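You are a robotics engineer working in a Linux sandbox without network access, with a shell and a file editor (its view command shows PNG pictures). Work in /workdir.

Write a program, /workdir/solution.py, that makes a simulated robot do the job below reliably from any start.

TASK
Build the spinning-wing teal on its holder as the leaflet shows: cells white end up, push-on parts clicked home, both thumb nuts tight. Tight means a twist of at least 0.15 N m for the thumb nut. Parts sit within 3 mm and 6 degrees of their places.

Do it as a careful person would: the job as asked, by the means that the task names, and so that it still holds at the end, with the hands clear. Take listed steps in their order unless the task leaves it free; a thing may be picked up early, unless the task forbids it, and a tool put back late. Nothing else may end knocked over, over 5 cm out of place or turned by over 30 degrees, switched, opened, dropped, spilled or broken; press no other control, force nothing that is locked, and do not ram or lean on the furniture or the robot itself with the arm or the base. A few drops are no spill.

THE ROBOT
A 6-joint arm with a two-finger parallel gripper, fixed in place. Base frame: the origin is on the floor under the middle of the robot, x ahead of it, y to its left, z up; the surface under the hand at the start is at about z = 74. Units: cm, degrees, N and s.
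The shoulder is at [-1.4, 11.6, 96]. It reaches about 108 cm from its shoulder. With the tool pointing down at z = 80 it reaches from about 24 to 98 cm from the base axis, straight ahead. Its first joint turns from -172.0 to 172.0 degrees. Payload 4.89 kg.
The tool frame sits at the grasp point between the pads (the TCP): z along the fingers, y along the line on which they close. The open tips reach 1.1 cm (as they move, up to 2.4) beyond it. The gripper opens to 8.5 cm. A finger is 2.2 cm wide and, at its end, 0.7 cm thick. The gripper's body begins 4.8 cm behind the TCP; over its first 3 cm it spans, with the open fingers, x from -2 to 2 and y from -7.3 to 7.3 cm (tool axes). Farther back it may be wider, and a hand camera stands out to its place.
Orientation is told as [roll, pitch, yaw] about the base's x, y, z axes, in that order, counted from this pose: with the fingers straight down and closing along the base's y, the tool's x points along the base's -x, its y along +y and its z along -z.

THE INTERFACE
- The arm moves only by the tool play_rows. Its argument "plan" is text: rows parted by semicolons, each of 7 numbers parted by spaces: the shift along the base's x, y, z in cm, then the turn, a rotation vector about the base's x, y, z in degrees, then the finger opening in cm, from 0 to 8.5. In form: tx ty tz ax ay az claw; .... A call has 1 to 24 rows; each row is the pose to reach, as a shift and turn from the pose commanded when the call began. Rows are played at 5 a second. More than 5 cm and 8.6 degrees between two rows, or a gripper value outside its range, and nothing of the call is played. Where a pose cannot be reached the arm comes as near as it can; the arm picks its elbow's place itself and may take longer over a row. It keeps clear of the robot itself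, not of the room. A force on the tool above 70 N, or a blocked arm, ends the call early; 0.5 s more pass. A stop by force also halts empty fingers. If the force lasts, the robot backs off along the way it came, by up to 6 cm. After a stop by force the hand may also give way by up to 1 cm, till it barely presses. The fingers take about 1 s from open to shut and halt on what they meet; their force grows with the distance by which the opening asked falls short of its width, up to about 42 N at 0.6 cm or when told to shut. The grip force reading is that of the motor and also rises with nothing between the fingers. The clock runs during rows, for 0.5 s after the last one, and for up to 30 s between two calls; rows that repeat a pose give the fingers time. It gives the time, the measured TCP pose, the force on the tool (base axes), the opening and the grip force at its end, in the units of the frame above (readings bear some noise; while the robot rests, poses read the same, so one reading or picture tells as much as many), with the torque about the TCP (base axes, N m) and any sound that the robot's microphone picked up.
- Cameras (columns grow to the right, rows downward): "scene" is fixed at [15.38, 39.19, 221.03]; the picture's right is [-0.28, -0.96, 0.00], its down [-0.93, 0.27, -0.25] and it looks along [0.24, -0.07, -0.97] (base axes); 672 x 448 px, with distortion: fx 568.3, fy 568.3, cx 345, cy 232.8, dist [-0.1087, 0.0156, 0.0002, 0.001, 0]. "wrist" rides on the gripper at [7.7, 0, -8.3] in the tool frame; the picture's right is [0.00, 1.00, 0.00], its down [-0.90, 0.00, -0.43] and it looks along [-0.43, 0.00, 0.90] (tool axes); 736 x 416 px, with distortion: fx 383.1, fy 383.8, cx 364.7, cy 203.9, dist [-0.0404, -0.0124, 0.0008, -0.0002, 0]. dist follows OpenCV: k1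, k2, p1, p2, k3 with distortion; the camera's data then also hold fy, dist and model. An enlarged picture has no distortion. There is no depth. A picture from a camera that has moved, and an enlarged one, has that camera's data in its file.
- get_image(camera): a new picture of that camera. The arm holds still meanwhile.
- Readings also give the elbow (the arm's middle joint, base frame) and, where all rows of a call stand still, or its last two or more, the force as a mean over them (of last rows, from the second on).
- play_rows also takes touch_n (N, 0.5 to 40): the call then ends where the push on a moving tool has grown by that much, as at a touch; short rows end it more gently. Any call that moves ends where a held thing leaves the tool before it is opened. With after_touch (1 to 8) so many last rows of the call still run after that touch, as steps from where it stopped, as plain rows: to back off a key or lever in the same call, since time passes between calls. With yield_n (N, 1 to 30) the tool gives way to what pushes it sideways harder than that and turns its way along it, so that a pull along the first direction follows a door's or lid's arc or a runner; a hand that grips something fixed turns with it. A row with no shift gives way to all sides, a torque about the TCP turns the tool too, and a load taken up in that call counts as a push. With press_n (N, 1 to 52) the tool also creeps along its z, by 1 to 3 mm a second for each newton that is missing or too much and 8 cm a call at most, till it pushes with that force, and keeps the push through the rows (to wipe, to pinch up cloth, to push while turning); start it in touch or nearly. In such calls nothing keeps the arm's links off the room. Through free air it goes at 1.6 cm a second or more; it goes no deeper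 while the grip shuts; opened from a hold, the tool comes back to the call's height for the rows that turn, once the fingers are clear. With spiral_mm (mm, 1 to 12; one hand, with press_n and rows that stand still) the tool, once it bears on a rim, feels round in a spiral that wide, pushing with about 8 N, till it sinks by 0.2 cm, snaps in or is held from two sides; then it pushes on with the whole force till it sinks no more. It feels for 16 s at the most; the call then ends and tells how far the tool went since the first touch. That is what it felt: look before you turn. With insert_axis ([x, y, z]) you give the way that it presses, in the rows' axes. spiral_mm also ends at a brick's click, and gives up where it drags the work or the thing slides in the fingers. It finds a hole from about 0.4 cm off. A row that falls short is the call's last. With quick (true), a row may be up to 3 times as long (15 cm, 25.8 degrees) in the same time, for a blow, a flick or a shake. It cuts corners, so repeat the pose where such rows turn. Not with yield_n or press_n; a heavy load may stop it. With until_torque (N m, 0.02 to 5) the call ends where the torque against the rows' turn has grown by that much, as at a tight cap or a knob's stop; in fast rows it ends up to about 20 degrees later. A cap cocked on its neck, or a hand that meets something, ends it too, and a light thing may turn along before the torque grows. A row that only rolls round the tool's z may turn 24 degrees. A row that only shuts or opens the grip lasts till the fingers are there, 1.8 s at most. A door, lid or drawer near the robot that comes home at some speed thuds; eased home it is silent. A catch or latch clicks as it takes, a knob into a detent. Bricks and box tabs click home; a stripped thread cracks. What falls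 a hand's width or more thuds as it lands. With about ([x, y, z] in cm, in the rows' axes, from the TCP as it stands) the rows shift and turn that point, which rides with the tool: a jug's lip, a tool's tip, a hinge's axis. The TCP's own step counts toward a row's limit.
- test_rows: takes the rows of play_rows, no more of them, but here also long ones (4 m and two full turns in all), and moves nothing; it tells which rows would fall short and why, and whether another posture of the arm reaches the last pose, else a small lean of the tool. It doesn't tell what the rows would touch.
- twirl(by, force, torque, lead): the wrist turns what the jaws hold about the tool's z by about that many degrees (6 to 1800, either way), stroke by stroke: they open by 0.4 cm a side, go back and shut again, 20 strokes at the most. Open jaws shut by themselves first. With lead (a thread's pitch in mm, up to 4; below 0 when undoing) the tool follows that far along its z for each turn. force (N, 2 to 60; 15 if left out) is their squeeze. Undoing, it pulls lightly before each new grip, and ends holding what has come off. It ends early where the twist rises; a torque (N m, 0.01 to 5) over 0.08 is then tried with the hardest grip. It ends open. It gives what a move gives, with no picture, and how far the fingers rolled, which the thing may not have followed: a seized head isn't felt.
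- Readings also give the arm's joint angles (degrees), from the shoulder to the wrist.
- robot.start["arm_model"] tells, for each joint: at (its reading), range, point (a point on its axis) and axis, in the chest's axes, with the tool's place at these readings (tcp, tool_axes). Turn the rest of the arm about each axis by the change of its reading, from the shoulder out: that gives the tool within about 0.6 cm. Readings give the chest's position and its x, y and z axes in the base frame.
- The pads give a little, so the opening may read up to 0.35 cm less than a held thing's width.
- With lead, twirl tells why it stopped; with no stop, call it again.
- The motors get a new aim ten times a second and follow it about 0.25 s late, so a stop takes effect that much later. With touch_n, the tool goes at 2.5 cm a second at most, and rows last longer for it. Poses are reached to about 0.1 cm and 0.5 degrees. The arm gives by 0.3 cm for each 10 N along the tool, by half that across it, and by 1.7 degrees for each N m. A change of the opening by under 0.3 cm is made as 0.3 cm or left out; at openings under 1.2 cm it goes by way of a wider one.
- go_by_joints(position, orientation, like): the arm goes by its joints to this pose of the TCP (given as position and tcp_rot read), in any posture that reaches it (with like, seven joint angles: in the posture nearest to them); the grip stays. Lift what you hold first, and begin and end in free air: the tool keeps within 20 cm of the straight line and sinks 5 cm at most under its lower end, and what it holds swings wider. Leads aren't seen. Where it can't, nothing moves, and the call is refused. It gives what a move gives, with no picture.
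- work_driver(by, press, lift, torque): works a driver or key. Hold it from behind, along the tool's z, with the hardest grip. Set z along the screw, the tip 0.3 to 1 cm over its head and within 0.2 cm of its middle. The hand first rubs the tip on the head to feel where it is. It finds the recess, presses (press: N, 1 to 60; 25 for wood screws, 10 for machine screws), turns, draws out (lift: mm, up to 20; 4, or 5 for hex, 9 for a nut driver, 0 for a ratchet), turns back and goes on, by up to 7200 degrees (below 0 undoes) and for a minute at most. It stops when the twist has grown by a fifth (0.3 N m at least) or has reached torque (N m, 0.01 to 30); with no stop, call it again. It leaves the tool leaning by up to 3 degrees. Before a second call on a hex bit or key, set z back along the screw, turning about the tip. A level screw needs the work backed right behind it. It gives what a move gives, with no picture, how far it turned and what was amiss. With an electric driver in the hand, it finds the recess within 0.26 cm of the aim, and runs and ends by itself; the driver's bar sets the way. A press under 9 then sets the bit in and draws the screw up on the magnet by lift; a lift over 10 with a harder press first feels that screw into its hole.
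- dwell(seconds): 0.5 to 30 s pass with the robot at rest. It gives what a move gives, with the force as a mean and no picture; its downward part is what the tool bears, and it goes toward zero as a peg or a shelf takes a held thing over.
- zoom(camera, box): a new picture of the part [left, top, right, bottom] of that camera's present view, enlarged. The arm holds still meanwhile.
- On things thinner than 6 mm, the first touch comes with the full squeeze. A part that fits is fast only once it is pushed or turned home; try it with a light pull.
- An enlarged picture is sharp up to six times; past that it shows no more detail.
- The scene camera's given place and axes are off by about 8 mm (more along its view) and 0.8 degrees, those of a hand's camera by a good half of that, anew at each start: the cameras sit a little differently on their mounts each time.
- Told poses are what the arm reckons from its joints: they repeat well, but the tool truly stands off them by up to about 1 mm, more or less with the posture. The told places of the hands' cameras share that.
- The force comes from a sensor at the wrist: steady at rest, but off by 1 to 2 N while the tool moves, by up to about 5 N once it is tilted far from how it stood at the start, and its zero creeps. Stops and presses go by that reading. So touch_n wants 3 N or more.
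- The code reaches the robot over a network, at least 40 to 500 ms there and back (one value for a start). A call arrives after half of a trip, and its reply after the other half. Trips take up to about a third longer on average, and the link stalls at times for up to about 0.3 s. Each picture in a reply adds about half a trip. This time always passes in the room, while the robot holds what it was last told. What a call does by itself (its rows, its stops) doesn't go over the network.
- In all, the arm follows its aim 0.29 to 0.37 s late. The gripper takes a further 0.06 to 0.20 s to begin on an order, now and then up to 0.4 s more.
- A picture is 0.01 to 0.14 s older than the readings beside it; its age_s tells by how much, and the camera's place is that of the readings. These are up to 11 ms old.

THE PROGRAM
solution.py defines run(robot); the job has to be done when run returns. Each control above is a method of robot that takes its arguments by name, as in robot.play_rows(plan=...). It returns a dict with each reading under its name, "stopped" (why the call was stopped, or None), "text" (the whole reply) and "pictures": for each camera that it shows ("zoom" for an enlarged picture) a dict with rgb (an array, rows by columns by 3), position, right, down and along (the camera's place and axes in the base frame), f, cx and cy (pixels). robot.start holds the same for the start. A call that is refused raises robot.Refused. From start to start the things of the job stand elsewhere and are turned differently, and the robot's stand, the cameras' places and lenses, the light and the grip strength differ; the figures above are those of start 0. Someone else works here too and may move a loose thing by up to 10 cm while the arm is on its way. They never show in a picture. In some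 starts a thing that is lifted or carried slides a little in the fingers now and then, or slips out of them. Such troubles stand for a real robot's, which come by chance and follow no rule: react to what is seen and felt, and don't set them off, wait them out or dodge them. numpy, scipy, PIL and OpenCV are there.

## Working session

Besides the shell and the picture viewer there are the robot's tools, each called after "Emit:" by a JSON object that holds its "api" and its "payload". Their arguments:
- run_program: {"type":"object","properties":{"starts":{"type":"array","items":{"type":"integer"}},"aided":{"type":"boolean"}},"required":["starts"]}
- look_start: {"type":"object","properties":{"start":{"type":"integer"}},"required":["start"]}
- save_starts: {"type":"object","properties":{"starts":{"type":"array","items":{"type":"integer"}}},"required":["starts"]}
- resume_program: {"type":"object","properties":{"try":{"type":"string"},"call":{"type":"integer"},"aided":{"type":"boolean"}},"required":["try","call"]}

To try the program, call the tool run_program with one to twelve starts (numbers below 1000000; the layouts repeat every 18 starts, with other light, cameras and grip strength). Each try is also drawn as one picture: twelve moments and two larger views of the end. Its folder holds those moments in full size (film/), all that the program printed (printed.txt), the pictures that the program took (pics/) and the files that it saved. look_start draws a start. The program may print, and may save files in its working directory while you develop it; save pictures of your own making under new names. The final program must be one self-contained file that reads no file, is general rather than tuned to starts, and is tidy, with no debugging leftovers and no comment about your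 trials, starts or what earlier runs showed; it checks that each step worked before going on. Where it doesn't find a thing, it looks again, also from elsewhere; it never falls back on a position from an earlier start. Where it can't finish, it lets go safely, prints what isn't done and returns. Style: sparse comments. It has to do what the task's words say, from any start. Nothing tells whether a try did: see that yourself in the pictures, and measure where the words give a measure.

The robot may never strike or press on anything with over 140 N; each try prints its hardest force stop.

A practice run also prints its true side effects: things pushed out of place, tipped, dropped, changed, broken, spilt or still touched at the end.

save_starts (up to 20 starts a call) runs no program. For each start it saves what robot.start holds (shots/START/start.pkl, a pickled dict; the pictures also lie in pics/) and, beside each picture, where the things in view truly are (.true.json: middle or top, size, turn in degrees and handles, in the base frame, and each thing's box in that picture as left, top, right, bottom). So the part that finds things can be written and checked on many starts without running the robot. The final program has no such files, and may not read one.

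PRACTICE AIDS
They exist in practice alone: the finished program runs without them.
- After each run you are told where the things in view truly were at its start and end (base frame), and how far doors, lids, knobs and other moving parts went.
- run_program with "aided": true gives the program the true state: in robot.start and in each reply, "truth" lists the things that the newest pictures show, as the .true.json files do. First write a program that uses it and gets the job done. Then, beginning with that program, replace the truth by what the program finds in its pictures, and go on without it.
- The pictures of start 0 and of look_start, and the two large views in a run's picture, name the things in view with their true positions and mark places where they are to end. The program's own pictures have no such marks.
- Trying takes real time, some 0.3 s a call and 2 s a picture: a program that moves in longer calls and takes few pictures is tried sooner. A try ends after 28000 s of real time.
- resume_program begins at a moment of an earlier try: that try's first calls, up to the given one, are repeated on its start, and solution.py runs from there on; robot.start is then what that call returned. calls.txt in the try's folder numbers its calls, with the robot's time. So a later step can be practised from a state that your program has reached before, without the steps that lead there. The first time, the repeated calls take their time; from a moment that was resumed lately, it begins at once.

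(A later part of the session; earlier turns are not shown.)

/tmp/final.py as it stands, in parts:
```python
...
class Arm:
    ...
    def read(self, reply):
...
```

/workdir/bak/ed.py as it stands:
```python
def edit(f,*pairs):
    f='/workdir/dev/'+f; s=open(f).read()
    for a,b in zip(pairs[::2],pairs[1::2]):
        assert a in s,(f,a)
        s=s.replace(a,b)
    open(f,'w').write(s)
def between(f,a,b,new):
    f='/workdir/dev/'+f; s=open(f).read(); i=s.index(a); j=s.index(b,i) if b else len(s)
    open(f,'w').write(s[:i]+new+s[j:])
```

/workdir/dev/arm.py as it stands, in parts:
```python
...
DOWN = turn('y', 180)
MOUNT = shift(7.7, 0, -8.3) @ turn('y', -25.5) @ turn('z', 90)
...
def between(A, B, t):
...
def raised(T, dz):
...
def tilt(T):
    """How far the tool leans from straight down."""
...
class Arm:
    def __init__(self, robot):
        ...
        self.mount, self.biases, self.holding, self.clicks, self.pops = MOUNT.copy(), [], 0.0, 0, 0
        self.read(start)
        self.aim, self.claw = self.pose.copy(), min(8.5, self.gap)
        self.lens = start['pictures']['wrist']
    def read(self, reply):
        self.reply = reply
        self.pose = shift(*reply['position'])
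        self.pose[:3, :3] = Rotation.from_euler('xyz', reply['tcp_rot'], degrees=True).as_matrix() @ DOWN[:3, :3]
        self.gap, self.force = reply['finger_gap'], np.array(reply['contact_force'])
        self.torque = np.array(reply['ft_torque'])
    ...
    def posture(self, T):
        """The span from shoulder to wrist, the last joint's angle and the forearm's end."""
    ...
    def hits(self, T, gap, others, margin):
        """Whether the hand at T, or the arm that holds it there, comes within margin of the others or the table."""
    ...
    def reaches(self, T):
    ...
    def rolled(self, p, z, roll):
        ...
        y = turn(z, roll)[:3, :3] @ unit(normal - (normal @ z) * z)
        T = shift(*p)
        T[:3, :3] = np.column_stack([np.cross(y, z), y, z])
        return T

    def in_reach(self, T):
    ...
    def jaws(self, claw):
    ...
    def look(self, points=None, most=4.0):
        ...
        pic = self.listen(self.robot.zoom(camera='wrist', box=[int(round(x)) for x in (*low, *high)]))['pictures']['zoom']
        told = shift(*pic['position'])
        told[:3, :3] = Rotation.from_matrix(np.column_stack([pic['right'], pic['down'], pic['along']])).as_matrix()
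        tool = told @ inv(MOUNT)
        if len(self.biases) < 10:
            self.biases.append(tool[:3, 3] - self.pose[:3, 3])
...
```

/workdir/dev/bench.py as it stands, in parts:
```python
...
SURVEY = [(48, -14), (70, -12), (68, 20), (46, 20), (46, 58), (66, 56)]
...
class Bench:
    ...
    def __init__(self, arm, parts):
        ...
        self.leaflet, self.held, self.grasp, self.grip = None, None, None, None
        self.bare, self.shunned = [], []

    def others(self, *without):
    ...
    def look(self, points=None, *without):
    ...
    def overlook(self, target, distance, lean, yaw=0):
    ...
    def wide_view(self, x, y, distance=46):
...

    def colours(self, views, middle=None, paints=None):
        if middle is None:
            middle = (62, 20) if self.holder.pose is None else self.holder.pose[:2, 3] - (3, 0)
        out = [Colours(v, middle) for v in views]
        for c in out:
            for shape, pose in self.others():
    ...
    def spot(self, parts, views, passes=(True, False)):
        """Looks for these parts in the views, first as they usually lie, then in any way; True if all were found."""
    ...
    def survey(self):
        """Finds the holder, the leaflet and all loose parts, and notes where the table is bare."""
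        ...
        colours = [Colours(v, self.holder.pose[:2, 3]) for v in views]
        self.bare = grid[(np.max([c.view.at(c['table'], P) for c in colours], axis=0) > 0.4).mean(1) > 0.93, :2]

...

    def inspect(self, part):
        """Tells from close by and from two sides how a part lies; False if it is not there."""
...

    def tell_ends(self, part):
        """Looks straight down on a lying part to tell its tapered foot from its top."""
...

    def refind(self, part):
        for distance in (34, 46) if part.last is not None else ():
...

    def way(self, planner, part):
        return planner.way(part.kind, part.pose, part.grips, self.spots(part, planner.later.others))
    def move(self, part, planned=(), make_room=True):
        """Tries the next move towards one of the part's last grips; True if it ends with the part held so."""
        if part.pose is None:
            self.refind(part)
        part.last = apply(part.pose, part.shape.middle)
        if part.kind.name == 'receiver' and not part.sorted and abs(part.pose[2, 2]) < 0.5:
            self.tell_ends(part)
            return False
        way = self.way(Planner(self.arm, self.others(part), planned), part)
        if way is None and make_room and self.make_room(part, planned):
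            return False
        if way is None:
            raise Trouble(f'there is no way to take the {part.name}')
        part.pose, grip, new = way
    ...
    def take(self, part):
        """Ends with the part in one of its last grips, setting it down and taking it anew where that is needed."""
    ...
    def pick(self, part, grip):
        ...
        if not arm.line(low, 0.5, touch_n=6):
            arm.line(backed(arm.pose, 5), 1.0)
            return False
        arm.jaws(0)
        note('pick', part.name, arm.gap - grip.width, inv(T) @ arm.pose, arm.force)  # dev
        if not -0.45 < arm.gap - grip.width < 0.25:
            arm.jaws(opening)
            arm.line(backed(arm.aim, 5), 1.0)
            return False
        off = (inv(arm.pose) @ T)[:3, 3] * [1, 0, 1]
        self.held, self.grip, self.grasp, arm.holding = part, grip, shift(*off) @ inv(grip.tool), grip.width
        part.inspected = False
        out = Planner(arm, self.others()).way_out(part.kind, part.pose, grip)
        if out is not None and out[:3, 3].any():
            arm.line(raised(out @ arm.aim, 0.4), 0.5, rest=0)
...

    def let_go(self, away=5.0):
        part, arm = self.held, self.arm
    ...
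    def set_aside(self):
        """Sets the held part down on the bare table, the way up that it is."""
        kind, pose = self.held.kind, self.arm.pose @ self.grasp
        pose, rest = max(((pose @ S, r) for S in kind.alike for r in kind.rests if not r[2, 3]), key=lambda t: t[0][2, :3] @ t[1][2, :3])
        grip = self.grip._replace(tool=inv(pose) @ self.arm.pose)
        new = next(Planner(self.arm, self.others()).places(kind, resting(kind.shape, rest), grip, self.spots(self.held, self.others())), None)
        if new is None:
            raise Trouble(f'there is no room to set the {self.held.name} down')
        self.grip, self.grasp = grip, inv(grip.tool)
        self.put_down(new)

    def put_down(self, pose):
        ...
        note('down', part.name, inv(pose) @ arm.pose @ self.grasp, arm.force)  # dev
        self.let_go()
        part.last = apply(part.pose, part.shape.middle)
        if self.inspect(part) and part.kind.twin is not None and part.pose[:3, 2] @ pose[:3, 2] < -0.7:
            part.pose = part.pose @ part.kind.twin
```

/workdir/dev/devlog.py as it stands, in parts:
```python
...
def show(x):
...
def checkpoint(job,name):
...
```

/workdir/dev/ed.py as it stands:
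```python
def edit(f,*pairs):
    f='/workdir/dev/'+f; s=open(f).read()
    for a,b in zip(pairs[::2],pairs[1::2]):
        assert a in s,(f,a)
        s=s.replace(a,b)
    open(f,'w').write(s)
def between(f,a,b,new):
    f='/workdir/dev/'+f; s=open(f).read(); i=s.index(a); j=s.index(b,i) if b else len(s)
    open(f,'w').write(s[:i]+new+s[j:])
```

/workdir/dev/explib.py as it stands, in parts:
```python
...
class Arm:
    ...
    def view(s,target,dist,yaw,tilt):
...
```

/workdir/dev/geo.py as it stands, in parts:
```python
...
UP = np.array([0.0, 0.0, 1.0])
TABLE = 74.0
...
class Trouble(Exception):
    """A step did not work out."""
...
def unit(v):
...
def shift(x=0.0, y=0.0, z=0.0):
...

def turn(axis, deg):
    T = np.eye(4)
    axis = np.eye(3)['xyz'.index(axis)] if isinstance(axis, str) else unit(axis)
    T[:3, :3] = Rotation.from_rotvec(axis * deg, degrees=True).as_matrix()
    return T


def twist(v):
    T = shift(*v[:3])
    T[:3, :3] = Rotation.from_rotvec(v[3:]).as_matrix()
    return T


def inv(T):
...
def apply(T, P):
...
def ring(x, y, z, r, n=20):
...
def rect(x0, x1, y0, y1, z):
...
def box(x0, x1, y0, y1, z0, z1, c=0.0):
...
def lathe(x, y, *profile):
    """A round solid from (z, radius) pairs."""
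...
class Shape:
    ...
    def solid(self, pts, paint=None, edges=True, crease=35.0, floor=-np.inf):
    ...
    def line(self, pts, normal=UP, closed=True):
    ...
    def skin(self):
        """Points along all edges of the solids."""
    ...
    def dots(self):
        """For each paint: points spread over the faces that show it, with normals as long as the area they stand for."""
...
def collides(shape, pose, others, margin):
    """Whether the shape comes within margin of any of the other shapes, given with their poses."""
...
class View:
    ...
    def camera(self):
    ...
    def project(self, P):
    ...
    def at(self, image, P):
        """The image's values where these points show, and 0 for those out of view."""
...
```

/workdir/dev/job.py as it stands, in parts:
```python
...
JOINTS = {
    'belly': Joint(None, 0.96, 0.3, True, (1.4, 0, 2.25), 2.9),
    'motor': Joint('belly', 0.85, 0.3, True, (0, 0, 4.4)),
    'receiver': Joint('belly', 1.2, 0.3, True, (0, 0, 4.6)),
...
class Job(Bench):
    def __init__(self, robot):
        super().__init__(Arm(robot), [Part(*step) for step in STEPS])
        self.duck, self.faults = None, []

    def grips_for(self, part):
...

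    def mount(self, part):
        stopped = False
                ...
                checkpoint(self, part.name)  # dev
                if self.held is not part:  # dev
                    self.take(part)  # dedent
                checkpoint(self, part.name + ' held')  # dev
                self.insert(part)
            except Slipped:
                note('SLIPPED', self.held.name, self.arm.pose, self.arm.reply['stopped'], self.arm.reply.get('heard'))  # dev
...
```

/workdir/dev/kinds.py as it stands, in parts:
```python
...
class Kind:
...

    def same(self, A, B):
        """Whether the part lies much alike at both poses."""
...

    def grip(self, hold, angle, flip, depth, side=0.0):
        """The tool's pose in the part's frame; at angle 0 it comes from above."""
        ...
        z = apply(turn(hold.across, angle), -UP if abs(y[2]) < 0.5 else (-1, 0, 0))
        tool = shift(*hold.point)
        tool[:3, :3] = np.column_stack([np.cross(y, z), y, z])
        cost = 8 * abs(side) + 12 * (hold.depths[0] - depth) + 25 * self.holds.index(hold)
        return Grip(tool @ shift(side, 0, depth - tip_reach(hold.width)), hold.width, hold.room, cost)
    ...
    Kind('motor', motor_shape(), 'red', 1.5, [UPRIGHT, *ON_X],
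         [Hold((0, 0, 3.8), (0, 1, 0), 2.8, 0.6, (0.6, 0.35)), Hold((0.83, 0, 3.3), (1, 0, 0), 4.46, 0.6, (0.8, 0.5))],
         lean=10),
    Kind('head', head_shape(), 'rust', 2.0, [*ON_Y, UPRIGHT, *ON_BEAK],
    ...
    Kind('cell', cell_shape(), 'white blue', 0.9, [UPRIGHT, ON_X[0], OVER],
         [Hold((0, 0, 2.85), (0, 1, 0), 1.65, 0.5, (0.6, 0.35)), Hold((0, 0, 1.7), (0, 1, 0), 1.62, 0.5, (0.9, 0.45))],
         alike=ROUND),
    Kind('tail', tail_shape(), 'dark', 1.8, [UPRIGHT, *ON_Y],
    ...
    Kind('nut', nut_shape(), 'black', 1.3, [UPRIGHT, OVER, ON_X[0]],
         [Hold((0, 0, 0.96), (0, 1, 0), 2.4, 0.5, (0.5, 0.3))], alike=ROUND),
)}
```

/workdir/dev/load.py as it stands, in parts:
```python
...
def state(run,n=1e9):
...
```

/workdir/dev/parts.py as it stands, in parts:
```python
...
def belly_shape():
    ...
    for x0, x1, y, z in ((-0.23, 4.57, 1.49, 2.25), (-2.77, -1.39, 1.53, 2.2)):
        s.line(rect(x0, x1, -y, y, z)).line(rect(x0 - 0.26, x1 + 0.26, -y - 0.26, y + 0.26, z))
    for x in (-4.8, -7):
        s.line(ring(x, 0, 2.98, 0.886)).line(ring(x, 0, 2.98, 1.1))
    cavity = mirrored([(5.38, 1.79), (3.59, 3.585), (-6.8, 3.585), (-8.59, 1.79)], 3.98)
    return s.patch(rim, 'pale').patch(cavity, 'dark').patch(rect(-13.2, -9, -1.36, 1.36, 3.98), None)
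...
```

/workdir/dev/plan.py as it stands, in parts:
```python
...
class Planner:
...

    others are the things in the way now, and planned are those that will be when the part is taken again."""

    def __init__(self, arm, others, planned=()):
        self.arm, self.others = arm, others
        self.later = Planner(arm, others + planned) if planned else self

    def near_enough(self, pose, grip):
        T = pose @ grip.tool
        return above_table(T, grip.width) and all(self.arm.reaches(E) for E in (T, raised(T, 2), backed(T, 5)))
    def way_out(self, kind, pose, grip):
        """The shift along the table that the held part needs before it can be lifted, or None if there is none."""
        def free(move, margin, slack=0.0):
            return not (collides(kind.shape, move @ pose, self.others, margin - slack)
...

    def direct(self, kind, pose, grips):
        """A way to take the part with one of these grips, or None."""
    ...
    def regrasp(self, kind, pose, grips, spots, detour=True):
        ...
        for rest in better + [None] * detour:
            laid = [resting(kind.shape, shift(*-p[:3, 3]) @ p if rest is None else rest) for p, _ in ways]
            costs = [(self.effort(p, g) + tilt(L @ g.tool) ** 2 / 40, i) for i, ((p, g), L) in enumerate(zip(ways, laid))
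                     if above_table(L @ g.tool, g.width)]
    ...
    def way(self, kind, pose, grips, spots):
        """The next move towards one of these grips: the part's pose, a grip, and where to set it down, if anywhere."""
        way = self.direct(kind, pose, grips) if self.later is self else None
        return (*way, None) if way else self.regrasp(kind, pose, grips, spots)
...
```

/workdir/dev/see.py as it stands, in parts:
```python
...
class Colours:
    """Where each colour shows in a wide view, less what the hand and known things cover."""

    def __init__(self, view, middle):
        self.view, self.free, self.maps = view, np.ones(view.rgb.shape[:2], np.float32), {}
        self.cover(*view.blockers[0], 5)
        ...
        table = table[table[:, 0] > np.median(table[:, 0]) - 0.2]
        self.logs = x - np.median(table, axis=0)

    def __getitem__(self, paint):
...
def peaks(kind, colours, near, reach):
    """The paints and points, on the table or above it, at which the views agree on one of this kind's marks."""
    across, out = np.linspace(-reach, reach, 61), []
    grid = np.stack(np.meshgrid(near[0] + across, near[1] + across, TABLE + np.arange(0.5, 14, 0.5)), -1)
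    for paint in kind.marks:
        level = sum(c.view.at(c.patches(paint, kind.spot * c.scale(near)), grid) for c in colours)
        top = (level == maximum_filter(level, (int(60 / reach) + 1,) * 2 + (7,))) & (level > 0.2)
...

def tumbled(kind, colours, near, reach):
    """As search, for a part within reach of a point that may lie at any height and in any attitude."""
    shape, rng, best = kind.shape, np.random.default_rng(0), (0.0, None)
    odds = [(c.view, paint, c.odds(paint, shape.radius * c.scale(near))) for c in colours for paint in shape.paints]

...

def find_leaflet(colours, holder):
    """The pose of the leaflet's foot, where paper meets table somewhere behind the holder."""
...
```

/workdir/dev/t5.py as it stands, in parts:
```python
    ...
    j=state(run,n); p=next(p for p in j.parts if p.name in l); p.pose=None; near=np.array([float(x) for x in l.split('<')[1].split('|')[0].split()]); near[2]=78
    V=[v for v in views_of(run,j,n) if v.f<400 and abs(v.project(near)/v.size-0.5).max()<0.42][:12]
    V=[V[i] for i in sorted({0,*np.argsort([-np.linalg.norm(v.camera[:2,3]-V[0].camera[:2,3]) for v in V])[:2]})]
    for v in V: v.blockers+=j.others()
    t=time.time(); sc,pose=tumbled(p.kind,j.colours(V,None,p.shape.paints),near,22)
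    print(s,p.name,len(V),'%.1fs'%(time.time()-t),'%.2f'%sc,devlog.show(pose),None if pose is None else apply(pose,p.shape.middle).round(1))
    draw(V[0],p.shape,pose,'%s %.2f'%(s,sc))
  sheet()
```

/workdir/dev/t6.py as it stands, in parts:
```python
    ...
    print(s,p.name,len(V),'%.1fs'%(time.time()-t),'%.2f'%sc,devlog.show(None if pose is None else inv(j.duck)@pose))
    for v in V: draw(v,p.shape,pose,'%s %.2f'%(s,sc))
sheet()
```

View /workdir/pics/m.png

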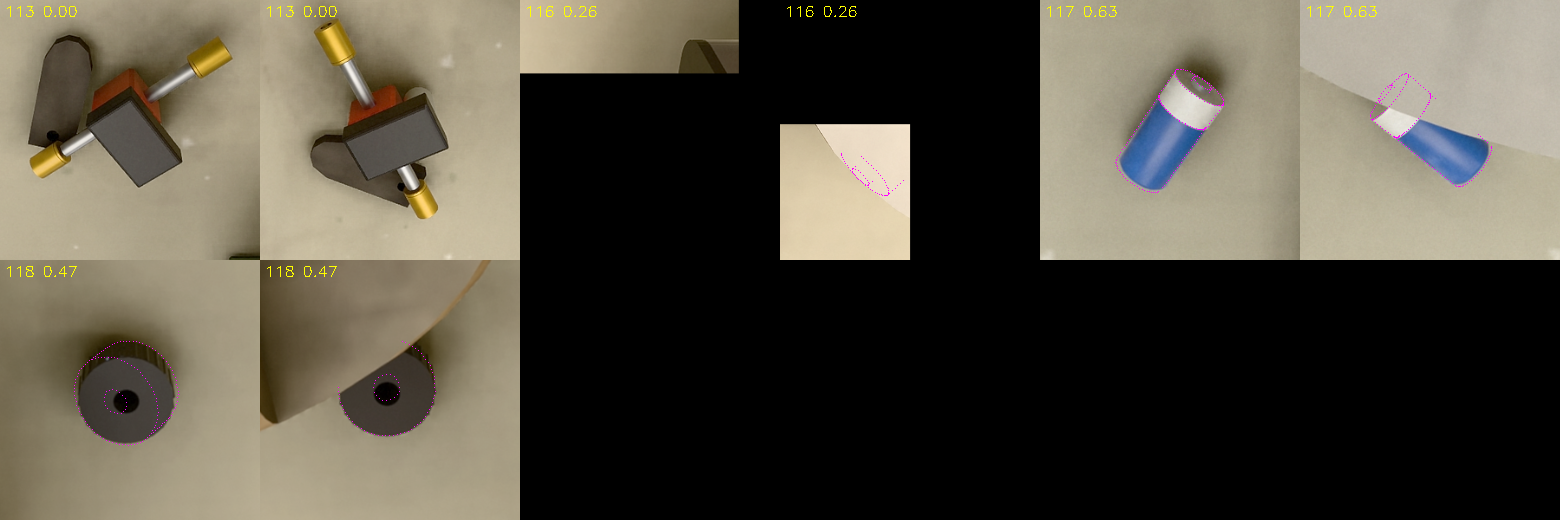

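```bash
cd /workdir; cat > /tmp/sl.py <<'E'
import glob,re,numpy as np
n=0
for d in sorted(glob.glob('/workdir/runs/0*_start*')):
    r=int(d.split('/')[-1][:3])
    if not 28<=r<=34: continue
    try: N=open(d+'/notes.txt').read().split('\n')
    except: continue
    cal=[l for l in N if ' calib ' in l]
    if not cal: continue
    n+=1; H=np.array(cal[0].split('<')[2].split('|')[0].split(),float); T={int(l.split()[0]):float(l.split()[1]) for l in open(d+'/calls.txt') if l[0].isdigit()}
    for i,l in enumerate(N):
        if 'SLIPPED' in l:
            p=np.array(l.split('<')[1].split('|')[0].split(),float); k=[m for m in N[:i] if ' pick ' in m][-1]; a,b=int(k.split()[0]),int(l.split()[0])
            print(d[-12:].split('/')[-1],l.split('<')[0].split('SLIPPED')[1].strip()[-10:],'calls',b-a,'t %.1f'%(T.get(b,0)-T.get(a,0)),(p-H-(-2.2,0,0)).round(0),'DUCK' if abs(p[0]-H[0]+2.2)<14 and abs(p[1]-H[1])<7 else '')
print(n)
E
python3 /tmp/sl.py
```

```text
028_start2 head calls 2 t 6.0 [  8. -23.   5.] 
029_start2 wing motor calls 2 t 3.5 [ -5. -12.  15.] 
030_start24 rear cell calls 2 t 4.3 [-15.  -9.  11.] 
030_start24 left wing calls 2 t 3.2 [ -0. -15.   9.] 
030_start25 ery bridge calls 2 t 3.6 [-10.  46.  11.] 
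030_start26 rear cell calls 2 t 3.0 [-7. -7. 16.] 
030_start26 rear cell calls 2 t 6.9 [ -4. -17.   8.] 
030_start30 elly shell calls 2 t 3.0 [-4. 12. 12.] 
030_start30  thumb nut calls 2 t 3.8 [-7. 25. 13.] 
030_start32 elly shell calls 2 t 4.0 [-6.  5. 12.] DUCK
030_start35 wing motor calls 2 t 3.4 [-12. -15.  19.] 
030_start35 ery bridge calls 2 t 5.7 [ 4. 11. 12.] 
030_start35 back shell calls 2 t 3.7 [-1. 32. 21.] 
033_start37 left wing calls 2 t 3.8 [ -1. -11.  10.] 
033_start38 wing motor calls 2 t 3.2 [ 6. -8. 16.] 
033_start38 wing motor calls 2 t 2.9 [ -6. -15.  15.] 
033_start38 receiver calls 2 t 4.8 [  5. -16.  12.] 
033_start39 receiver calls 2 t 3.4 [ -7. -16.  12.] 
033_start39  thumb nut calls 2 t 6.0 [ 9.  2. 18.] DUCK
033_start39  thumb nut calls 2 t 4.1 [-1.  7. 17.] 
033_start39 head calls 1 t 1.7 [-19. -10.   7.] 
033_start39 right wing calls 2 t 3.6 [-10. -26.  19.] 
033_start41  thumb nut calls 2 t 3.2 [-5. 22. 13.] 
033_start41 left wing calls 2 t 3.7 [ -3. -16.   9.] 
033_start44  thumb nut calls 2 t 4.5 [ 7. 25. 18.] 
033_start46  thumb nut calls 2 t 4.1 [-9. 19. 13.] 
033_start46 head calls 2 t 6.7 [ 11. -20.   8.] 
033_start53 receiver calls 2 t 6.1 [ -1. -13.  15.] 
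034_start100 back shell calls 2 t 5.6 [ 7. 20. 22.] 
034_start107 front cell calls 2 t 4.6 [-1. 16. 16.] 
034_start107 front cell calls 2 t 2.9 [-6. 25. 11.] 
034_start109  thumb nut calls 2 t 4.7 [-6.  3. 16.] DUCK
034_start41  thumb nut calls 2 t 5.2 [-7. 27.  6.] 
034_start67 receiver calls 3 t 8.6 [ -3. -14.  10.] 
034_start67 ery bridge calls 2 t 2.9 [-0. 45. 12.] 
034_start67 right wing calls 1 t 1.6 [  1. -27.   6.] 
48
```

```bash
cd /workdir; python3 - <<'E'
import sys; sys.path.insert(0,'/workdir/dev')
from ed import *
edit('see.py',"    for paint in kind.marks:\n        level = sum(c.view.at(c.patches","    for paint in kind.shape.paints:\n        level = sum(c.view.at(c.patches",
"on one of this kind's marks","on one of this kind's colours")
edit('t5.py',"    for v in V: v.blockers+=j.others()\n","    for v in V: v.blockers+=j.others()\n    see.note=lambda *a:print('  ',*map(devlog.show,a[1:4]),devlog.show(inv(j.duck)@a[4]))\n","    draw(V[0],p.shape,pose,'%s %.2f'%(s,sc))","    for v in V: draw(v,p.shape,pose,'%s %.2f'%(s,sc))")
E
python3 dev/t5.py 036 111 119 120 115 | awk '/^   /{if(++n<=4)print;next}{n=0;print}'
```

```text
   45.46 0.23 0.28 <-2.94 -1.70 8.40|-17.9 123.7 43.3>
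   45.23 0.22 0.37 <-3.01 -0.11 5.18|-108.8 -8.3 -117.5>
   45.04 0.47 0.49 <-3.20 -0.27 5.23|-17.0 94.0 16.7>
   43.38 0.24 0.27 <-3.04 -1.87 7.10|-22.8 121.2 42.7>
111 wing motor 3 6.6s 0.51 <65.46 28.36 80.53|-0.1 -7.4 19.1> [65.9 28.6 82.8]
   38.95 0.20 0.33 <4.48 -0.10 2.90|-15.0 -85.2 18.6>
   37.42 0.14 0.26 <-0.52 1.77 8.59|-5.9 142.4 -35.4>
   37.04 0.16 0.26 <-1.46 -1.27 7.02|0.4 128.0 29.9>
   36.03 0.15 0.32 <-1.14 1.72 7.45|-11.6 131.7 -37.0>
119 wing motor 3 6.3s 0.39 <60.16 23.95 82.20|-6.8 92.1 -4.4> [62.3 23.9 81.3]
   35.46 0.11 0.33 <-1.33 -1.97 3.32|-116.5 4.6 17.4>
   34.92 0.21 0.26 <-4.98 2.12 0.50|-89.0 45.2 -118.2>
   32.88 0.12 0.30 <-4.13 -1.27 2.57|13.7 137.2 63.0>
   32.60 0.13 0.27 <-5.79 -0.37 1.55|16.9 120.1 52.5>
120 wing motor 3 6.3s 0.24 <59.55 11.90 78.51|-35.8 -70.3 27.6> [57.7 12.8 79.5]
   517.43 0.34 0.26 <0.03 -0.07 -0.88|-3.7 7.3 -6.8>
   476.94 0.42 0.28 <0.91 0.61 0.03|7.7 4.9 2.7>
   460.94 0.48 0.31 <0.02 -0.12 0.03|-1.4 14.6 -11.2>
   447.77 0.42 0.28 <-0.20 -1.21 -0.12|-22.2 0.4 -8.6>
115 belly shell 3 4.4s 0.36 <64.59 14.12 78.00|-21.5 -1.9 167.4> [63.6 14.1 82.3]
```

View /workdir/pics/m.png

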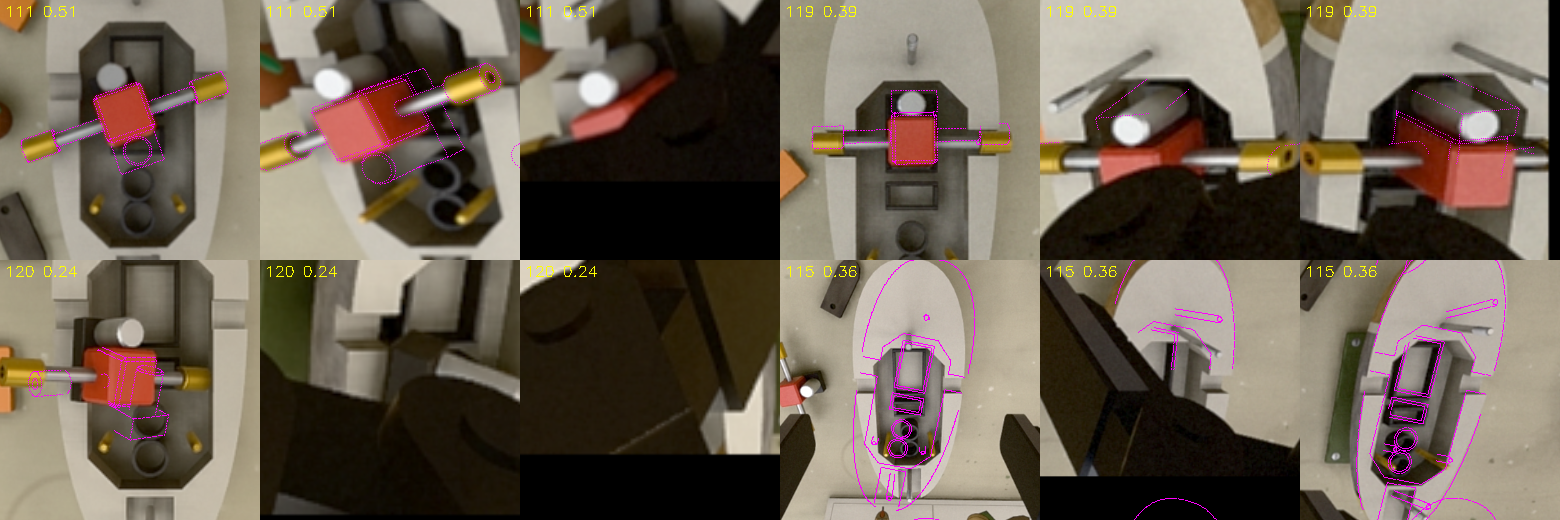

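```bash
cd /workdir; python3 - <<'E'
import sys; sys.path.insert(0,'/workdir/dev')
from ed import *
edit('see.py',"c.odds(paint, shape.radius * c.scale(near))","c.odds(paint, kind.spot * c.scale(near))")
edit('t5.py',"abs(v.project(near)/v.size-0.5).max()<0.42]","abs(v.project(near)/v.size-0.5).max()<0.42 and v.project(near)[1]<300]")
E
python3 dev/t5.py 036 111 119 120 115 110 114 116 121 113| awk '/^   /{if(++n<=2)print;next}{n=0;print}'
```

```text
   34.86 0.78 0.66 <-0.78 0.76 2.48|1.1 4.8 18.8>
   27.68 0.66 0.54 <-3.16 -0.22 5.41|-12.6 92.5 19.9>
111 wing motor 3 6.5s 0.70 <65.37 28.22 80.43|6.7 -1.7 -160.9> [64.4 28.  82.6]
   38.25 0.79 0.68 <1.43 0.02 1.46|-0.4 -0.8 0.2>
   30.98 0.56 0.51 <-1.13 -0.01 3.56|111.3 1.6 140.7>
119 wing motor 3 6.4s 0.72 <63.17 23.97 79.49|-1.5 0.4 -179.8> [62.4 24.  81.7]
   15.70 0.68 0.73 <-2.05 3.26 3.81|34.4 1.0 -2.8>
   12.48 0.13 0.48 <-24.54 14.19 1.67|85.4 37.9 -20.9>
120 wing motor 3 6.8s 0.72 <56.63 10.76 81.83|-1.4 52.6 169.3> [55.8 12.  83.6]Traceback (most recent call last):
  File "/workdir/dev/t5.py", line 24, in <module>
    t=time.time(); sc,pose=tumbled(p.kind,j.colours(V,None,p.shape.paints),near,22)
                           ~~~~~~~^^^^^^^^^^^^^^^^^^^^^^^^^^^^^^^^^^^^^^^^^^^^^^^^^
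  File "/workdir/dev/see.py", line 295, in tumbled
    score = max(0.0, np.mean([c.match(shape, pose, 0.1)[0] for c in colours]))
                              ~~~~~~~^^^^^^^^^^^^^^^^^^
  File "/workdir/dev/see.py", line 182, in match
    painted = np.vstack([uv for uv, paint in layers if paint])
    return _nx.concatenate(arrs, 0, dtype=dtype, casting=casting)
           ~~~~~~~~~~~~~~~^^^^^^^^^^^^^^^^^^^^^^^^^^^^^^^^^^^^^^^
ValueError: need at least one array to concatenate
```

View /workdir/pics/m.png

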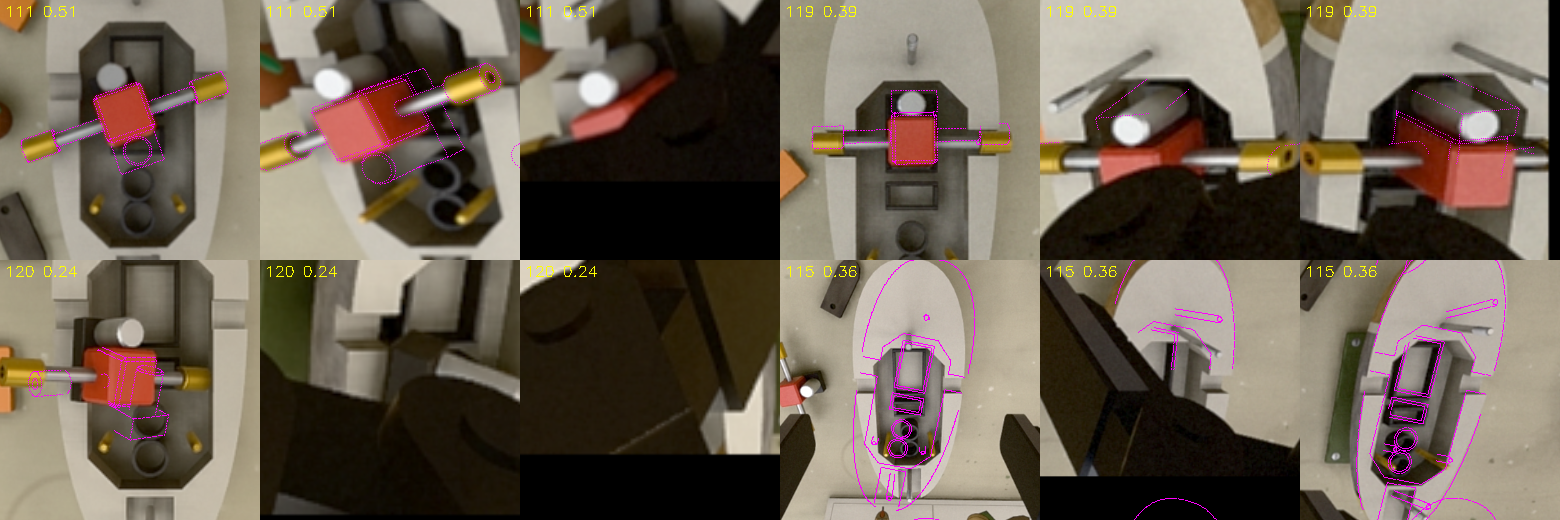

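```bash
cd /workdir
python3 - <<'E'
import sys; sys.path.insert(0,'/workdir/dev')
from ed import *
edit('see.py',
"""    def __init__(self, view, middle):
        self.view, self.free""","""    def __init__(self, view, middle, tint=None):
        self.view, self.free""",
"        self.logs = x - np.median(table, axis=0)\n","        self.tint = np.median(table, axis=0) if tint is None else tint\n        self.logs = x - self.tint\n",
'''"""Where each colour shows in a wide view, less what the hand and known things cover."""''',
'''"""Where each colour shows in a view, less what the hand and known things cover.

    The table's tint, if not given, is taken from the picture round middle."""''',
"        painted = np.vstack([uv for uv, paint in layers if paint])\n","        painted = np.vstack([uv for uv, paint in layers if paint] or [uv for uv, _ in layers])\n",
)
between('see.py',"def tumbled(","def find_leaflet",'''def tumble(kind, colours, near, reach):
    """Poses in any attitude and at any height that explain the colours near a point, the likeliest first."""
    shape, rng, found, rows = kind.shape, np.random.default_rng(0), [], np.arange(24)
    odds = [(c.view, paint, c.odds(paint, kind.spot * c.scale(near))) for c in colours for paint in shape.paints]

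    def likeness(R, t):
        total = 0
        for view, paint, image in odds:
            P, N = (shape.dots[paint][0] - shape.middle) @ R.swapaxes(-1, -2) + t[..., None, :], shape.dots[paint][1]
            facing = (unit(view.camera[:3, 3] - t)[..., None, :] @ R)[..., 0, :] @ N.T
            total = total + (np.maximum(facing, 0) * view.at(image, P)).sum(-1)
        return total - 1e3 * (t[..., 2] + (R[..., 2, :] @ (shape.skin[::8] - shape.middle).T).min(-1) < TABLE - 0.6)

    for paint, point in peaks(kind, colours, near, reach):
        R = Rotation.random(1200, rng).as_matrix()
        t = point - (R @ (rng.choice(shape.dots[paint][0], len(R)) - shape.middle)[..., None])[..., 0]
        keep = np.argsort(-likeness(R, t))[rows]
        R, t = R[keep], t[keep]
        for spread in np.geomspace(0.4, 0.05, 14):
            steps = spread * rng.normal(size=(len(rows), 16, 6)) * np.linspace(0, 1, 16)[:, None]
            R = Rotation.from_rotvec(steps[..., 3:].reshape(-1, 3)).as_matrix().reshape(-1, 16, 3, 3) @ R[:, None]
            t = t[:, None] + steps[..., :3] * kind.spot
            level = likeness(R, t)
            R, t = R[rows, level.argmax(1)], t[rows, level.argmax(1)]
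        found += zip(level.max(1), R, t)
    return [placed(R, t - R @ shape.middle) for level, R, t in sorted(found, key=first, reverse=True) if level > 0]


def search_anyhow(kind, colours, near, reach, guesses):
    """As search, for a part that may lie on other things or in an odd way."""
    shape, tried, best = kind.shape, [], (0.0, None)
    for pose in guesses + tumble(kind, colours, near, reach):
        if len(tried) < 14 and all(kind.distance(pose, other) > 0.2 + 0.2 * shape.radius for other in tried):
            tried.append(pose)
            pose, edges = fit(shape, pose, [c.view for c in colours], (1, 1, 1, 15, 15, 15), ROUGH[1:] + FINE[2:])
            score = max(0.0, np.mean([c.match(shape, pose, 0.1)[0] for c in colours]))
            note('try', score, edges, pose)  # dev
            best = max(best, (score ** 0.35 * edges ** 0.65, pose), key=first)
    return best


''')
edit('geo.py',"""def turn(axis, deg):
    T = np.eye(4)
    axis = np.eye(3)['xyz'.index(axis)] if isinstance(axis, str) else unit(axis)
    T[:3, :3] = Rotation.from_rotvec(axis * deg, degrees=True).as_matrix()
    return T


def twist(v):
    T = shift(*v[:3])
    T[:3, :3] = Rotation.from_rotvec(v[3:]).as_matrix()
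    return T
""","""def placed(R, p):
    T = shift(*p)
    T[:3, :3] = R
    return T


def twist(v):
    return placed(Rotation.from_rotvec(v[3:]).as_matrix(), v[:3])


def turn(axis, deg):
    axis = np.eye(3)['xyz'.index(axis)] if isinstance(axis, str) else unit(axis)
    return twist(np.r_[0, 0, 0, axis * np.radians(deg)])
""")
edit('arm.py',"""        self.pose = shift(*reply['position'])
        self.pose[:3, :3] = Rotation.from_euler('xyz', reply['tcp_rot'], degrees=True).as_matrix() @ DOWN[:3, :3]
""","""        self.pose = placed(Rotation.from_euler('xyz', reply['tcp_rot'], degrees=True).as_matrix(), reply['position']) @ DOWN
""","""        T = shift(*p)
        T[:3, :3] = np.column_stack([np.cross(y, z), y, z])
        return T
""","""        return placed(np.column_stack([np.cross(y, z), y, z]), p)
""","""        told = shift(*pic['position'])
        told[:3, :3] = Rotation.from_matrix(np.column_stack([pic['right'], pic['down'], pic['along']])).as_matrix()
        tool = told @ inv(MOUNT)
""","""        axes = Rotation.from_matrix(np.column_stack([pic['right'], pic['down'], pic['along']]))
        tool = placed(axes.as_matrix(), pic['position']) @ inv(MOUNT)
""","""        self.read(start)
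""","""        self.missed = []
        self.read(start)
""")
between('kinds.py',"    def same(","    def grip(",'''    def distance(self, A, B):
        """How far any point of the part at one pose is from its like at the other, along an axis."""
        return min(abs(apply(A @ S - B, self.shape.vertices)).max() for S in self.alike)

    def settled(self, pose):
        """The part at rest on the table in the attitude that is nearest to that of pose."""
        rests = [rest @ S for rest in self.rests if not rest[2, 3] for S in self.alike]
        return resting(self.shape, max(rests, key=lambda rest: rest[2, :3] @ pose[2, :3]))

''')
edit('kinds.py',"""        tool = shift(*hold.point)
        tool[:3, :3] = np.column_stack([np.cross(y, z), y, z])
""","""        tool = placed(np.column_stack([np.cross(y, z), y, z]), hold.point)
""","""(1, 0, 0), 4.46, 0.6, (0.8, 0.5))],
         lean=10),""","""(1, 0, 0), 4.46, 0.6, (0.8, 0.5)),
          Hold((1.4, 0, 0.6), (0, 1, 0), 2.78, 0.6, (0.6, 0.35))], lean=10),""",
"""Hold((0, 0, 1.7), (0, 1, 0), 1.62, 0.5, (0.9, 0.45))],
         alike=ROUND),""","""Hold((0, 0, 1.7), (0, 1, 0), 1.62, 0.5, (0.9, 0.45)),
          Hold((0, 0, 0.6), (0, 1, 0), 1.62, 0.5, (0.35,)), Hold((0, 0, 1.71), (0, 0, 1), 3.43, 0.5, (0.5, 0.25))], alike=ROUND),""",
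"""[Hold((0, 0, 0.96), (0, 1, 0), 2.4, 0.5, (0.5, 0.3))], alike=ROUND),""","""[Hold((0, 0, 0.96), (0, 1, 0), 2.4, 0.5, (0.5, 0.3))], alike=ROUND),""")
edit('parts.py',"""        s.line(rect(x0, x1, -y, y, z)).line(rect(x0 - 0.26, x1 + 0.26, -y - 0.26, y + 0.26, z))
""","""        s.line(rect(x0, x1, -y, y, z)).line(rect(x0 - 0.26, x1 + 0.26, -y - 0.26, y + 0.26, z))
        s.solid(box(x0 - 0.26, x1 + 0.26, -y - 0.26, y + 0.26, 1.4, z - 0.03), edges=False)
""","""        s.line(ring(x, 0, 2.98, 0.886)).line(ring(x, 0, 2.98, 1.1))
""","""        s.line(ring(x, 0, 2.98, 0.886)).line(ring(x, 0, 2.98, 1.1)).solid(lathe(x, 0, (1.4, 1.1), (2.95, 1.1)), edges=False)
""")
between('plan.py',"    others are the things","    def near_enough",'''    others are the things in the way now, and planned are those that will be when the part is taken again.
    A tight planner leaves hardly any room round the fingers."""

    def __init__(self, arm, others, planned=(), tight=False):
        self.arm, self.others, self.planned, self.tight = arm, others, planned, tight
        self.later = Planner(arm, [*others, *planned]) if planned or tight else self

''')
between('plan.py',"        def free(move","    def direct",'''        def free(move, margin):
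            return not (any(collides(kind.shape, move @ pose, [o], min(margin, m)) for o, m in zip(self.others, gaps))
                        or self.arm.hits(move @ pose @ grip.tool, grip.width, self.others, margin * (not self.tight)))

        gaps = [next((m for m in (0.3, 0.1, -0.1, -0.4, -0.8) if not collides(kind.shape, pose, [o], m + 0.03)), -1.4)
                for o in self.others]
        for out in np.vstack([np.zeros(3)] + [ring(0, 0, 0, d, 8) for d in (1.5, 3, 5, 8)]):
            slide = np.linspace(0, out + 0.4 * UP, int(2.5 * np.linalg.norm(out)) + 1)[1:]
            if (all(free(shift(*out + h * UP), 0.3) for h in (1, 2, 4, 6.5, 9)) and all(free(shift(*p), 0.1) for p in slide)
                    and self.arm.reaches(shift(*out) @ pose @ grip.tool)):
                return shift(*out)
        return None

    def clear(self, kind, pose, grip, margin=0.25):
        T, gap = pose @ grip.tool, grip.width + 2 * grip.room
        path = [backed(T, d) for d in (0, 2.5, 5)] + [raised(backed(T, 8), h) for h in (0, 4, 8) if tilt(T) > 5]
        return (not any(self.arm.hits(E, gap, self.others, margin * (not self.tight)) for E in path)
                and not self.arm.hits(T, gap, [(kind.shape, pose)], -0.05) and self.way_out(kind, pose, grip) is not None)

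    def effort(self, pose, grip):
        T = pose @ grip.tool
        missed = sum(150 * np.exp(-np.linalg.norm((T - M)[:3] * [2, 2, 2, 0.3])) for M in self.arm.missed)
        return grip.cost + missed + tilt(T) ** 2 / 40 + abs(self.arm.posture(T)[1]) / 12 + 12 * max(0.0, -T[2, 0])

    def ranked(self, kind, pose, grips):
        """Ways to take the part, best first, as its pose (one of those that are alike) and the grip."""
        grips = [g._replace(room=0.22) for g in grips] if self.tight else grips
        ways = [(pose @ S, g) for S in kind.alike for g in grips if (pose[2] @ S @ g.tool)[2] < -0.55]
        return sorted((w for w in ways if self.near_enough(*w)), key=lambda w: self.effort(*w))

''')
edit('plan.py',"""            laid = [resting(kind.shape, shift(*-p[:3, 3]) @ p if rest is None else rest) for p, _ in ways]
""","""            laid = [kind.settled(p) if rest is None else resting(kind.shape, rest) for p, _ in ways]
""","if self.later is self else None","if not self.planned else None")
edit('bench.py',"        self.bare, self.shunned = [], []\n","        self.duck, self.tint, self.bare, self.shunned = None, None, [], []\n",
"""    def colours(self, views, middle=None, paints=None):""","""    def sides(self, part, middle, distance, radius, angles):
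        \"\"\"Views of what lies within radius of middle, from these yaws and leans.\"\"\"
        views = []
        for yaw, lean in angles:
            self.overlook(middle, distance, lean, yaw)
            views.append(self.look(ring(*middle, radius), part))
        return views

    def colours(self, views, middle=None, paints=None):""",
"        out = [Colours(v, middle) for v in views]\n","        out = [Colours(v, middle, self.tint if paints else None) for v in views]\n",
"""        self.bare = grid[(np.max""","""        self.tint = np.median([c.tint for c in colours], axis=0)
        self.bare = grid[(np.max""")
between('bench.py',"    def inspect(","    def tell_ends",'''    def spot_anyhow(self, part, views, near, reach):
        guesses = [pose for pose in (part.pose, self.duck @ part.seat) if pose is not None]
        part.pose = None
        return search_anyhow(part.kind, self.colours(views, None, part.shape.paints), near, reach, guesses)

    def inspect(self, part):
        """Tells from close by and from two or three sides how a part lies; False if it is not there."""
        middle, radius, expected = apply(part.pose, part.shape.middle), part.shape.radius, part.pose
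        side = 80 * np.copysign(1, middle[1] - self.holder.pose[1, 3])
        views = self.sides(part, middle, 18 + 1.5 * radius, radius + 3, ((0, 28), (side, 28)))
        part.pose = None
        score, pose = search(part.kind, self.colours(views, middle[:2]), part.kind.looks, True)
        if score < 0.66:
            note('flat', part.name, score, pose)  # dev
            part.pose = expected
            views += self.sides(part, middle, 18 + 1.5 * radius, radius + 3, [(-side / 2, 0)])
            other_score, other = self.spot_anyhow(part, views, middle, radius + 2)
            if other_score > score + 0.05:
                score, pose = other_score, other
        for view in views:  # dev
            note('inspect', part.name, score, pose, view=view, items=[(part.shape, pose)] * (pose is not None))  # dev
        if score > 0.5:
            part.pose, part.inspected = pose, True
        return part.pose is not None

''')
between('bench.py',"    def refind(","    def way(",'''    def trace(self, part, x, y):
        """Looks round this place for a part that may have fallen on other things; False if it is not there."""
        near = np.array([x, y, TABLE + 5])
        views = self.sides(part, near, 40, 18, ((0, 12), (80, 20), (-80, 20)))
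        score, part.pose = self.spot_anyhow(part, views, near, 18)
        for view in views:  # dev
            note('trace', part.name, score, part.pose, view=view, items=[(part.shape, part.pose)] * (part.pose is not None))  # dev
        return part.pose is not None and self.inspect(part)

    def refind(self, part):
        """Looks for the part where it was last seen, on the teal, and all over the table."""
        if part.last is not None:
            for distance in (34, 46):
                if self.spot([part], [self.wide_view(*part.last[:2], distance)], [False]) and self.inspect(part):
                    return
            if self.trace(part, *part.last[:2]) or self.trace(part, *self.duck[:2, 3]):
                return
        self.survey()
        if (part.pose is None or not self.inspect(part)) and not any(self.trace(part, *at) for at in SURVEY):
            raise Trouble(f'the {part.name} was not found')

''')
edit('bench.py',"""        if way is None:
            raise Trouble(f'there is no way""","""        way = way or self.way(Planner(self.arm, self.others(part), planned, tight=True), part)
        if way is None:
            raise Trouble(f'there is no way""",
"""            arm.line(backed(arm.pose, 5), 1.0)
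            return False
        arm.jaws(0)
""","""            return self.miss(part, T)
        arm.jaws(0)
""","""            arm.jaws(opening)
            arm.line(backed(arm.aim, 5), 1.0)
            return False
""","""            arm.jaws(opening)
            return self.miss(part, T)
""","""        out = Planner(arm, self.others()).way_out(part.kind, part.pose, grip)
""","""        out = Planner(arm, self.others(), tight=grip.room < 0.25).way_out(part.kind, part.pose, grip)
""","""    def let_go(self""","""    def miss(self, part, T):
        \"\"\"Backs away from a grip that has failed, so as to look anew and try another.\"\"\"
        note('MISS', part.name, inv(T) @ self.arm.pose, self.arm.force, self.arm.torque)  # dev
        self.arm.missed.append(T)
        self.arm.line(backed(self.arm.pose, 5), 1.0)
        part.pose = None
        return False

    def let_go(self""")
between('bench.py',"        kind, pose = self.held.kind, self.arm.pose @ self.grasp\n","        if new is None:\n            raise Trouble(f'there is no room","""        kind, grip = self.held.kind, self.grip._replace(tool=inv(self.grasp))
        rest, spots = kind.settled(self.arm.pose @ self.grasp), self.spots(self.held, self.others())
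        new = next(Planner(self.arm, self.others()).places(kind, rest, grip, spots), None)
""")
edit('bench.py',"        self.grip, self.grasp = grip, inv(grip.tool)\n","        self.grip = grip\n")
edit('job.py',"        self.duck, self.faults = None, []\n","        self.faults = []\n",
"""        self.let_go()
        part.pose, part.last = seat, seat[:3, 3]
        if not (home or wing or part.kind.name == 'nut'):
""","""        self.let_go()
        self.fasten(part, seat, home)

    def fasten(self, part, seat, home):
        \"\"\"Presses or screws home a part that stands in its place, and sees that it is there.\"\"\"
        arm, joint, clicks, wing = self.arm, JOINTS[part.kind.name], self.arm.clicks, part.kind.name == 'wing'
        part.pose, part.last = seat, seat[:3, 3]
        if not (home or wing or part.kind.name == 'nut'):
""",
"""                if self.held is not part:  # dev
                    self.take(part)  # dedent
                checkpoint(self, part.name + ' held')  # dev
                self.insert(part)
""","""                if part.pose is None:
                    self.refind(part)
                if self.held is not part and self.has_fallen_in(part):
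                    self.fasten(part, self.duck @ part.seat, False)
                else:
                    if self.held is not part:  # dev
                        self.take(part)  # dedent
                    checkpoint(self, part.name + ' held')  # dev
                    self.insert(part)
""","""    def mount(self, part):""","""    def has_fallen_in(self, part):
        stand = JOINTS[part.kind.name].stand
        return part.pose is not None and part.kind.distance(part.pose, raised(self.duck @ part.seat, stand / 2)) < 0.35 + stand / 2

    def mount(self, part):""")
E
sed -n '/def mount/,/def build/p' dev/job.py; cat > /tmp/tint.py <<'E'
from load import *
for run in ('036_start110','036_start116'):
    j=state(run); V=views_of(run,j,0)[:24]
    print(np.array([Colours(v,j.holder.pose[:2,3]).tint for v in V]).T.round(2))
E
cd dev; python3 /tmp/tint.py 2>&1 || PYTHONPATH=/workdir/dev python3 /tmp/tint.py
```

```text
    def mount(self, part):
        stopped = False
        for _ in range(7):
            try:
                if stopped:
                    stopped = False
                    self.recover()
                if part is self.parts[0]:
                    self.clear_site()
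                elif part.kind.name in ('motor', 'back') and self.held is not part:
                    self.secure(*('bridge', 'receiver', 'motor') * (part.kind.name == 'back'))
                    self.measure_belly()
                checkpoint(self, part.name)  # dev
                if part.pose is None:
                    self.refind(part)
                if self.held is not part and self.has_fallen_in(part):
                    self.fasten(part, self.duck @ part.seat, False)
                else:
                    if self.held is not part:  # dev
                        self.take(part)  # dedent
                    checkpoint(self, part.name + ' held')  # dev
                    self.insert(part)
            except Slipped:
                note('SLIPPED', self.held.name, self.arm.pose, self.arm.reply['stopped'], self.arm.reply.get('heard'))  # dev
                self.lose()
            except Stopped:
                note('STOPPED', self.arm.pose, self.arm.reply['stopped'])  # dev
                if len(self.shunned) > 2:
                    raise
                stopped = True
            if part.built:
                return
        raise Trouble(f'the {part.name} could not be put in its place')

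    def build(self):
Traceback (most recent call last):
  File "/tmp/tint.py", line 1, in <module>
    from load import *
ModuleNotFoundError: No module named 'load'Traceback (most recent call last):
  File "/tmp/tint.py", line 1, in <module>
    from load import *
  File "/workdir/dev/load.py", line 3, in <module>
    from mock import *
  File "/workdir/dev/mock.py", line 2, in <module>
    from t3 import *
  File "/workdir/dev/t3.py", line 1, in <module>
    from data import *
  File "/workdir/dev/data.py", line 3, in <module>
    from arm import *
  File "/workdir/dev/arm.py", line 1, in <module>
    from parts import *
  File "/workdir/dev/parts.py", line 1, in <module>
    from geo import *
  File "/workdir/dev/geo.py", line 6, in <module>
    import cv2
ModuleNotFoundError: No module named 'cv2'
```

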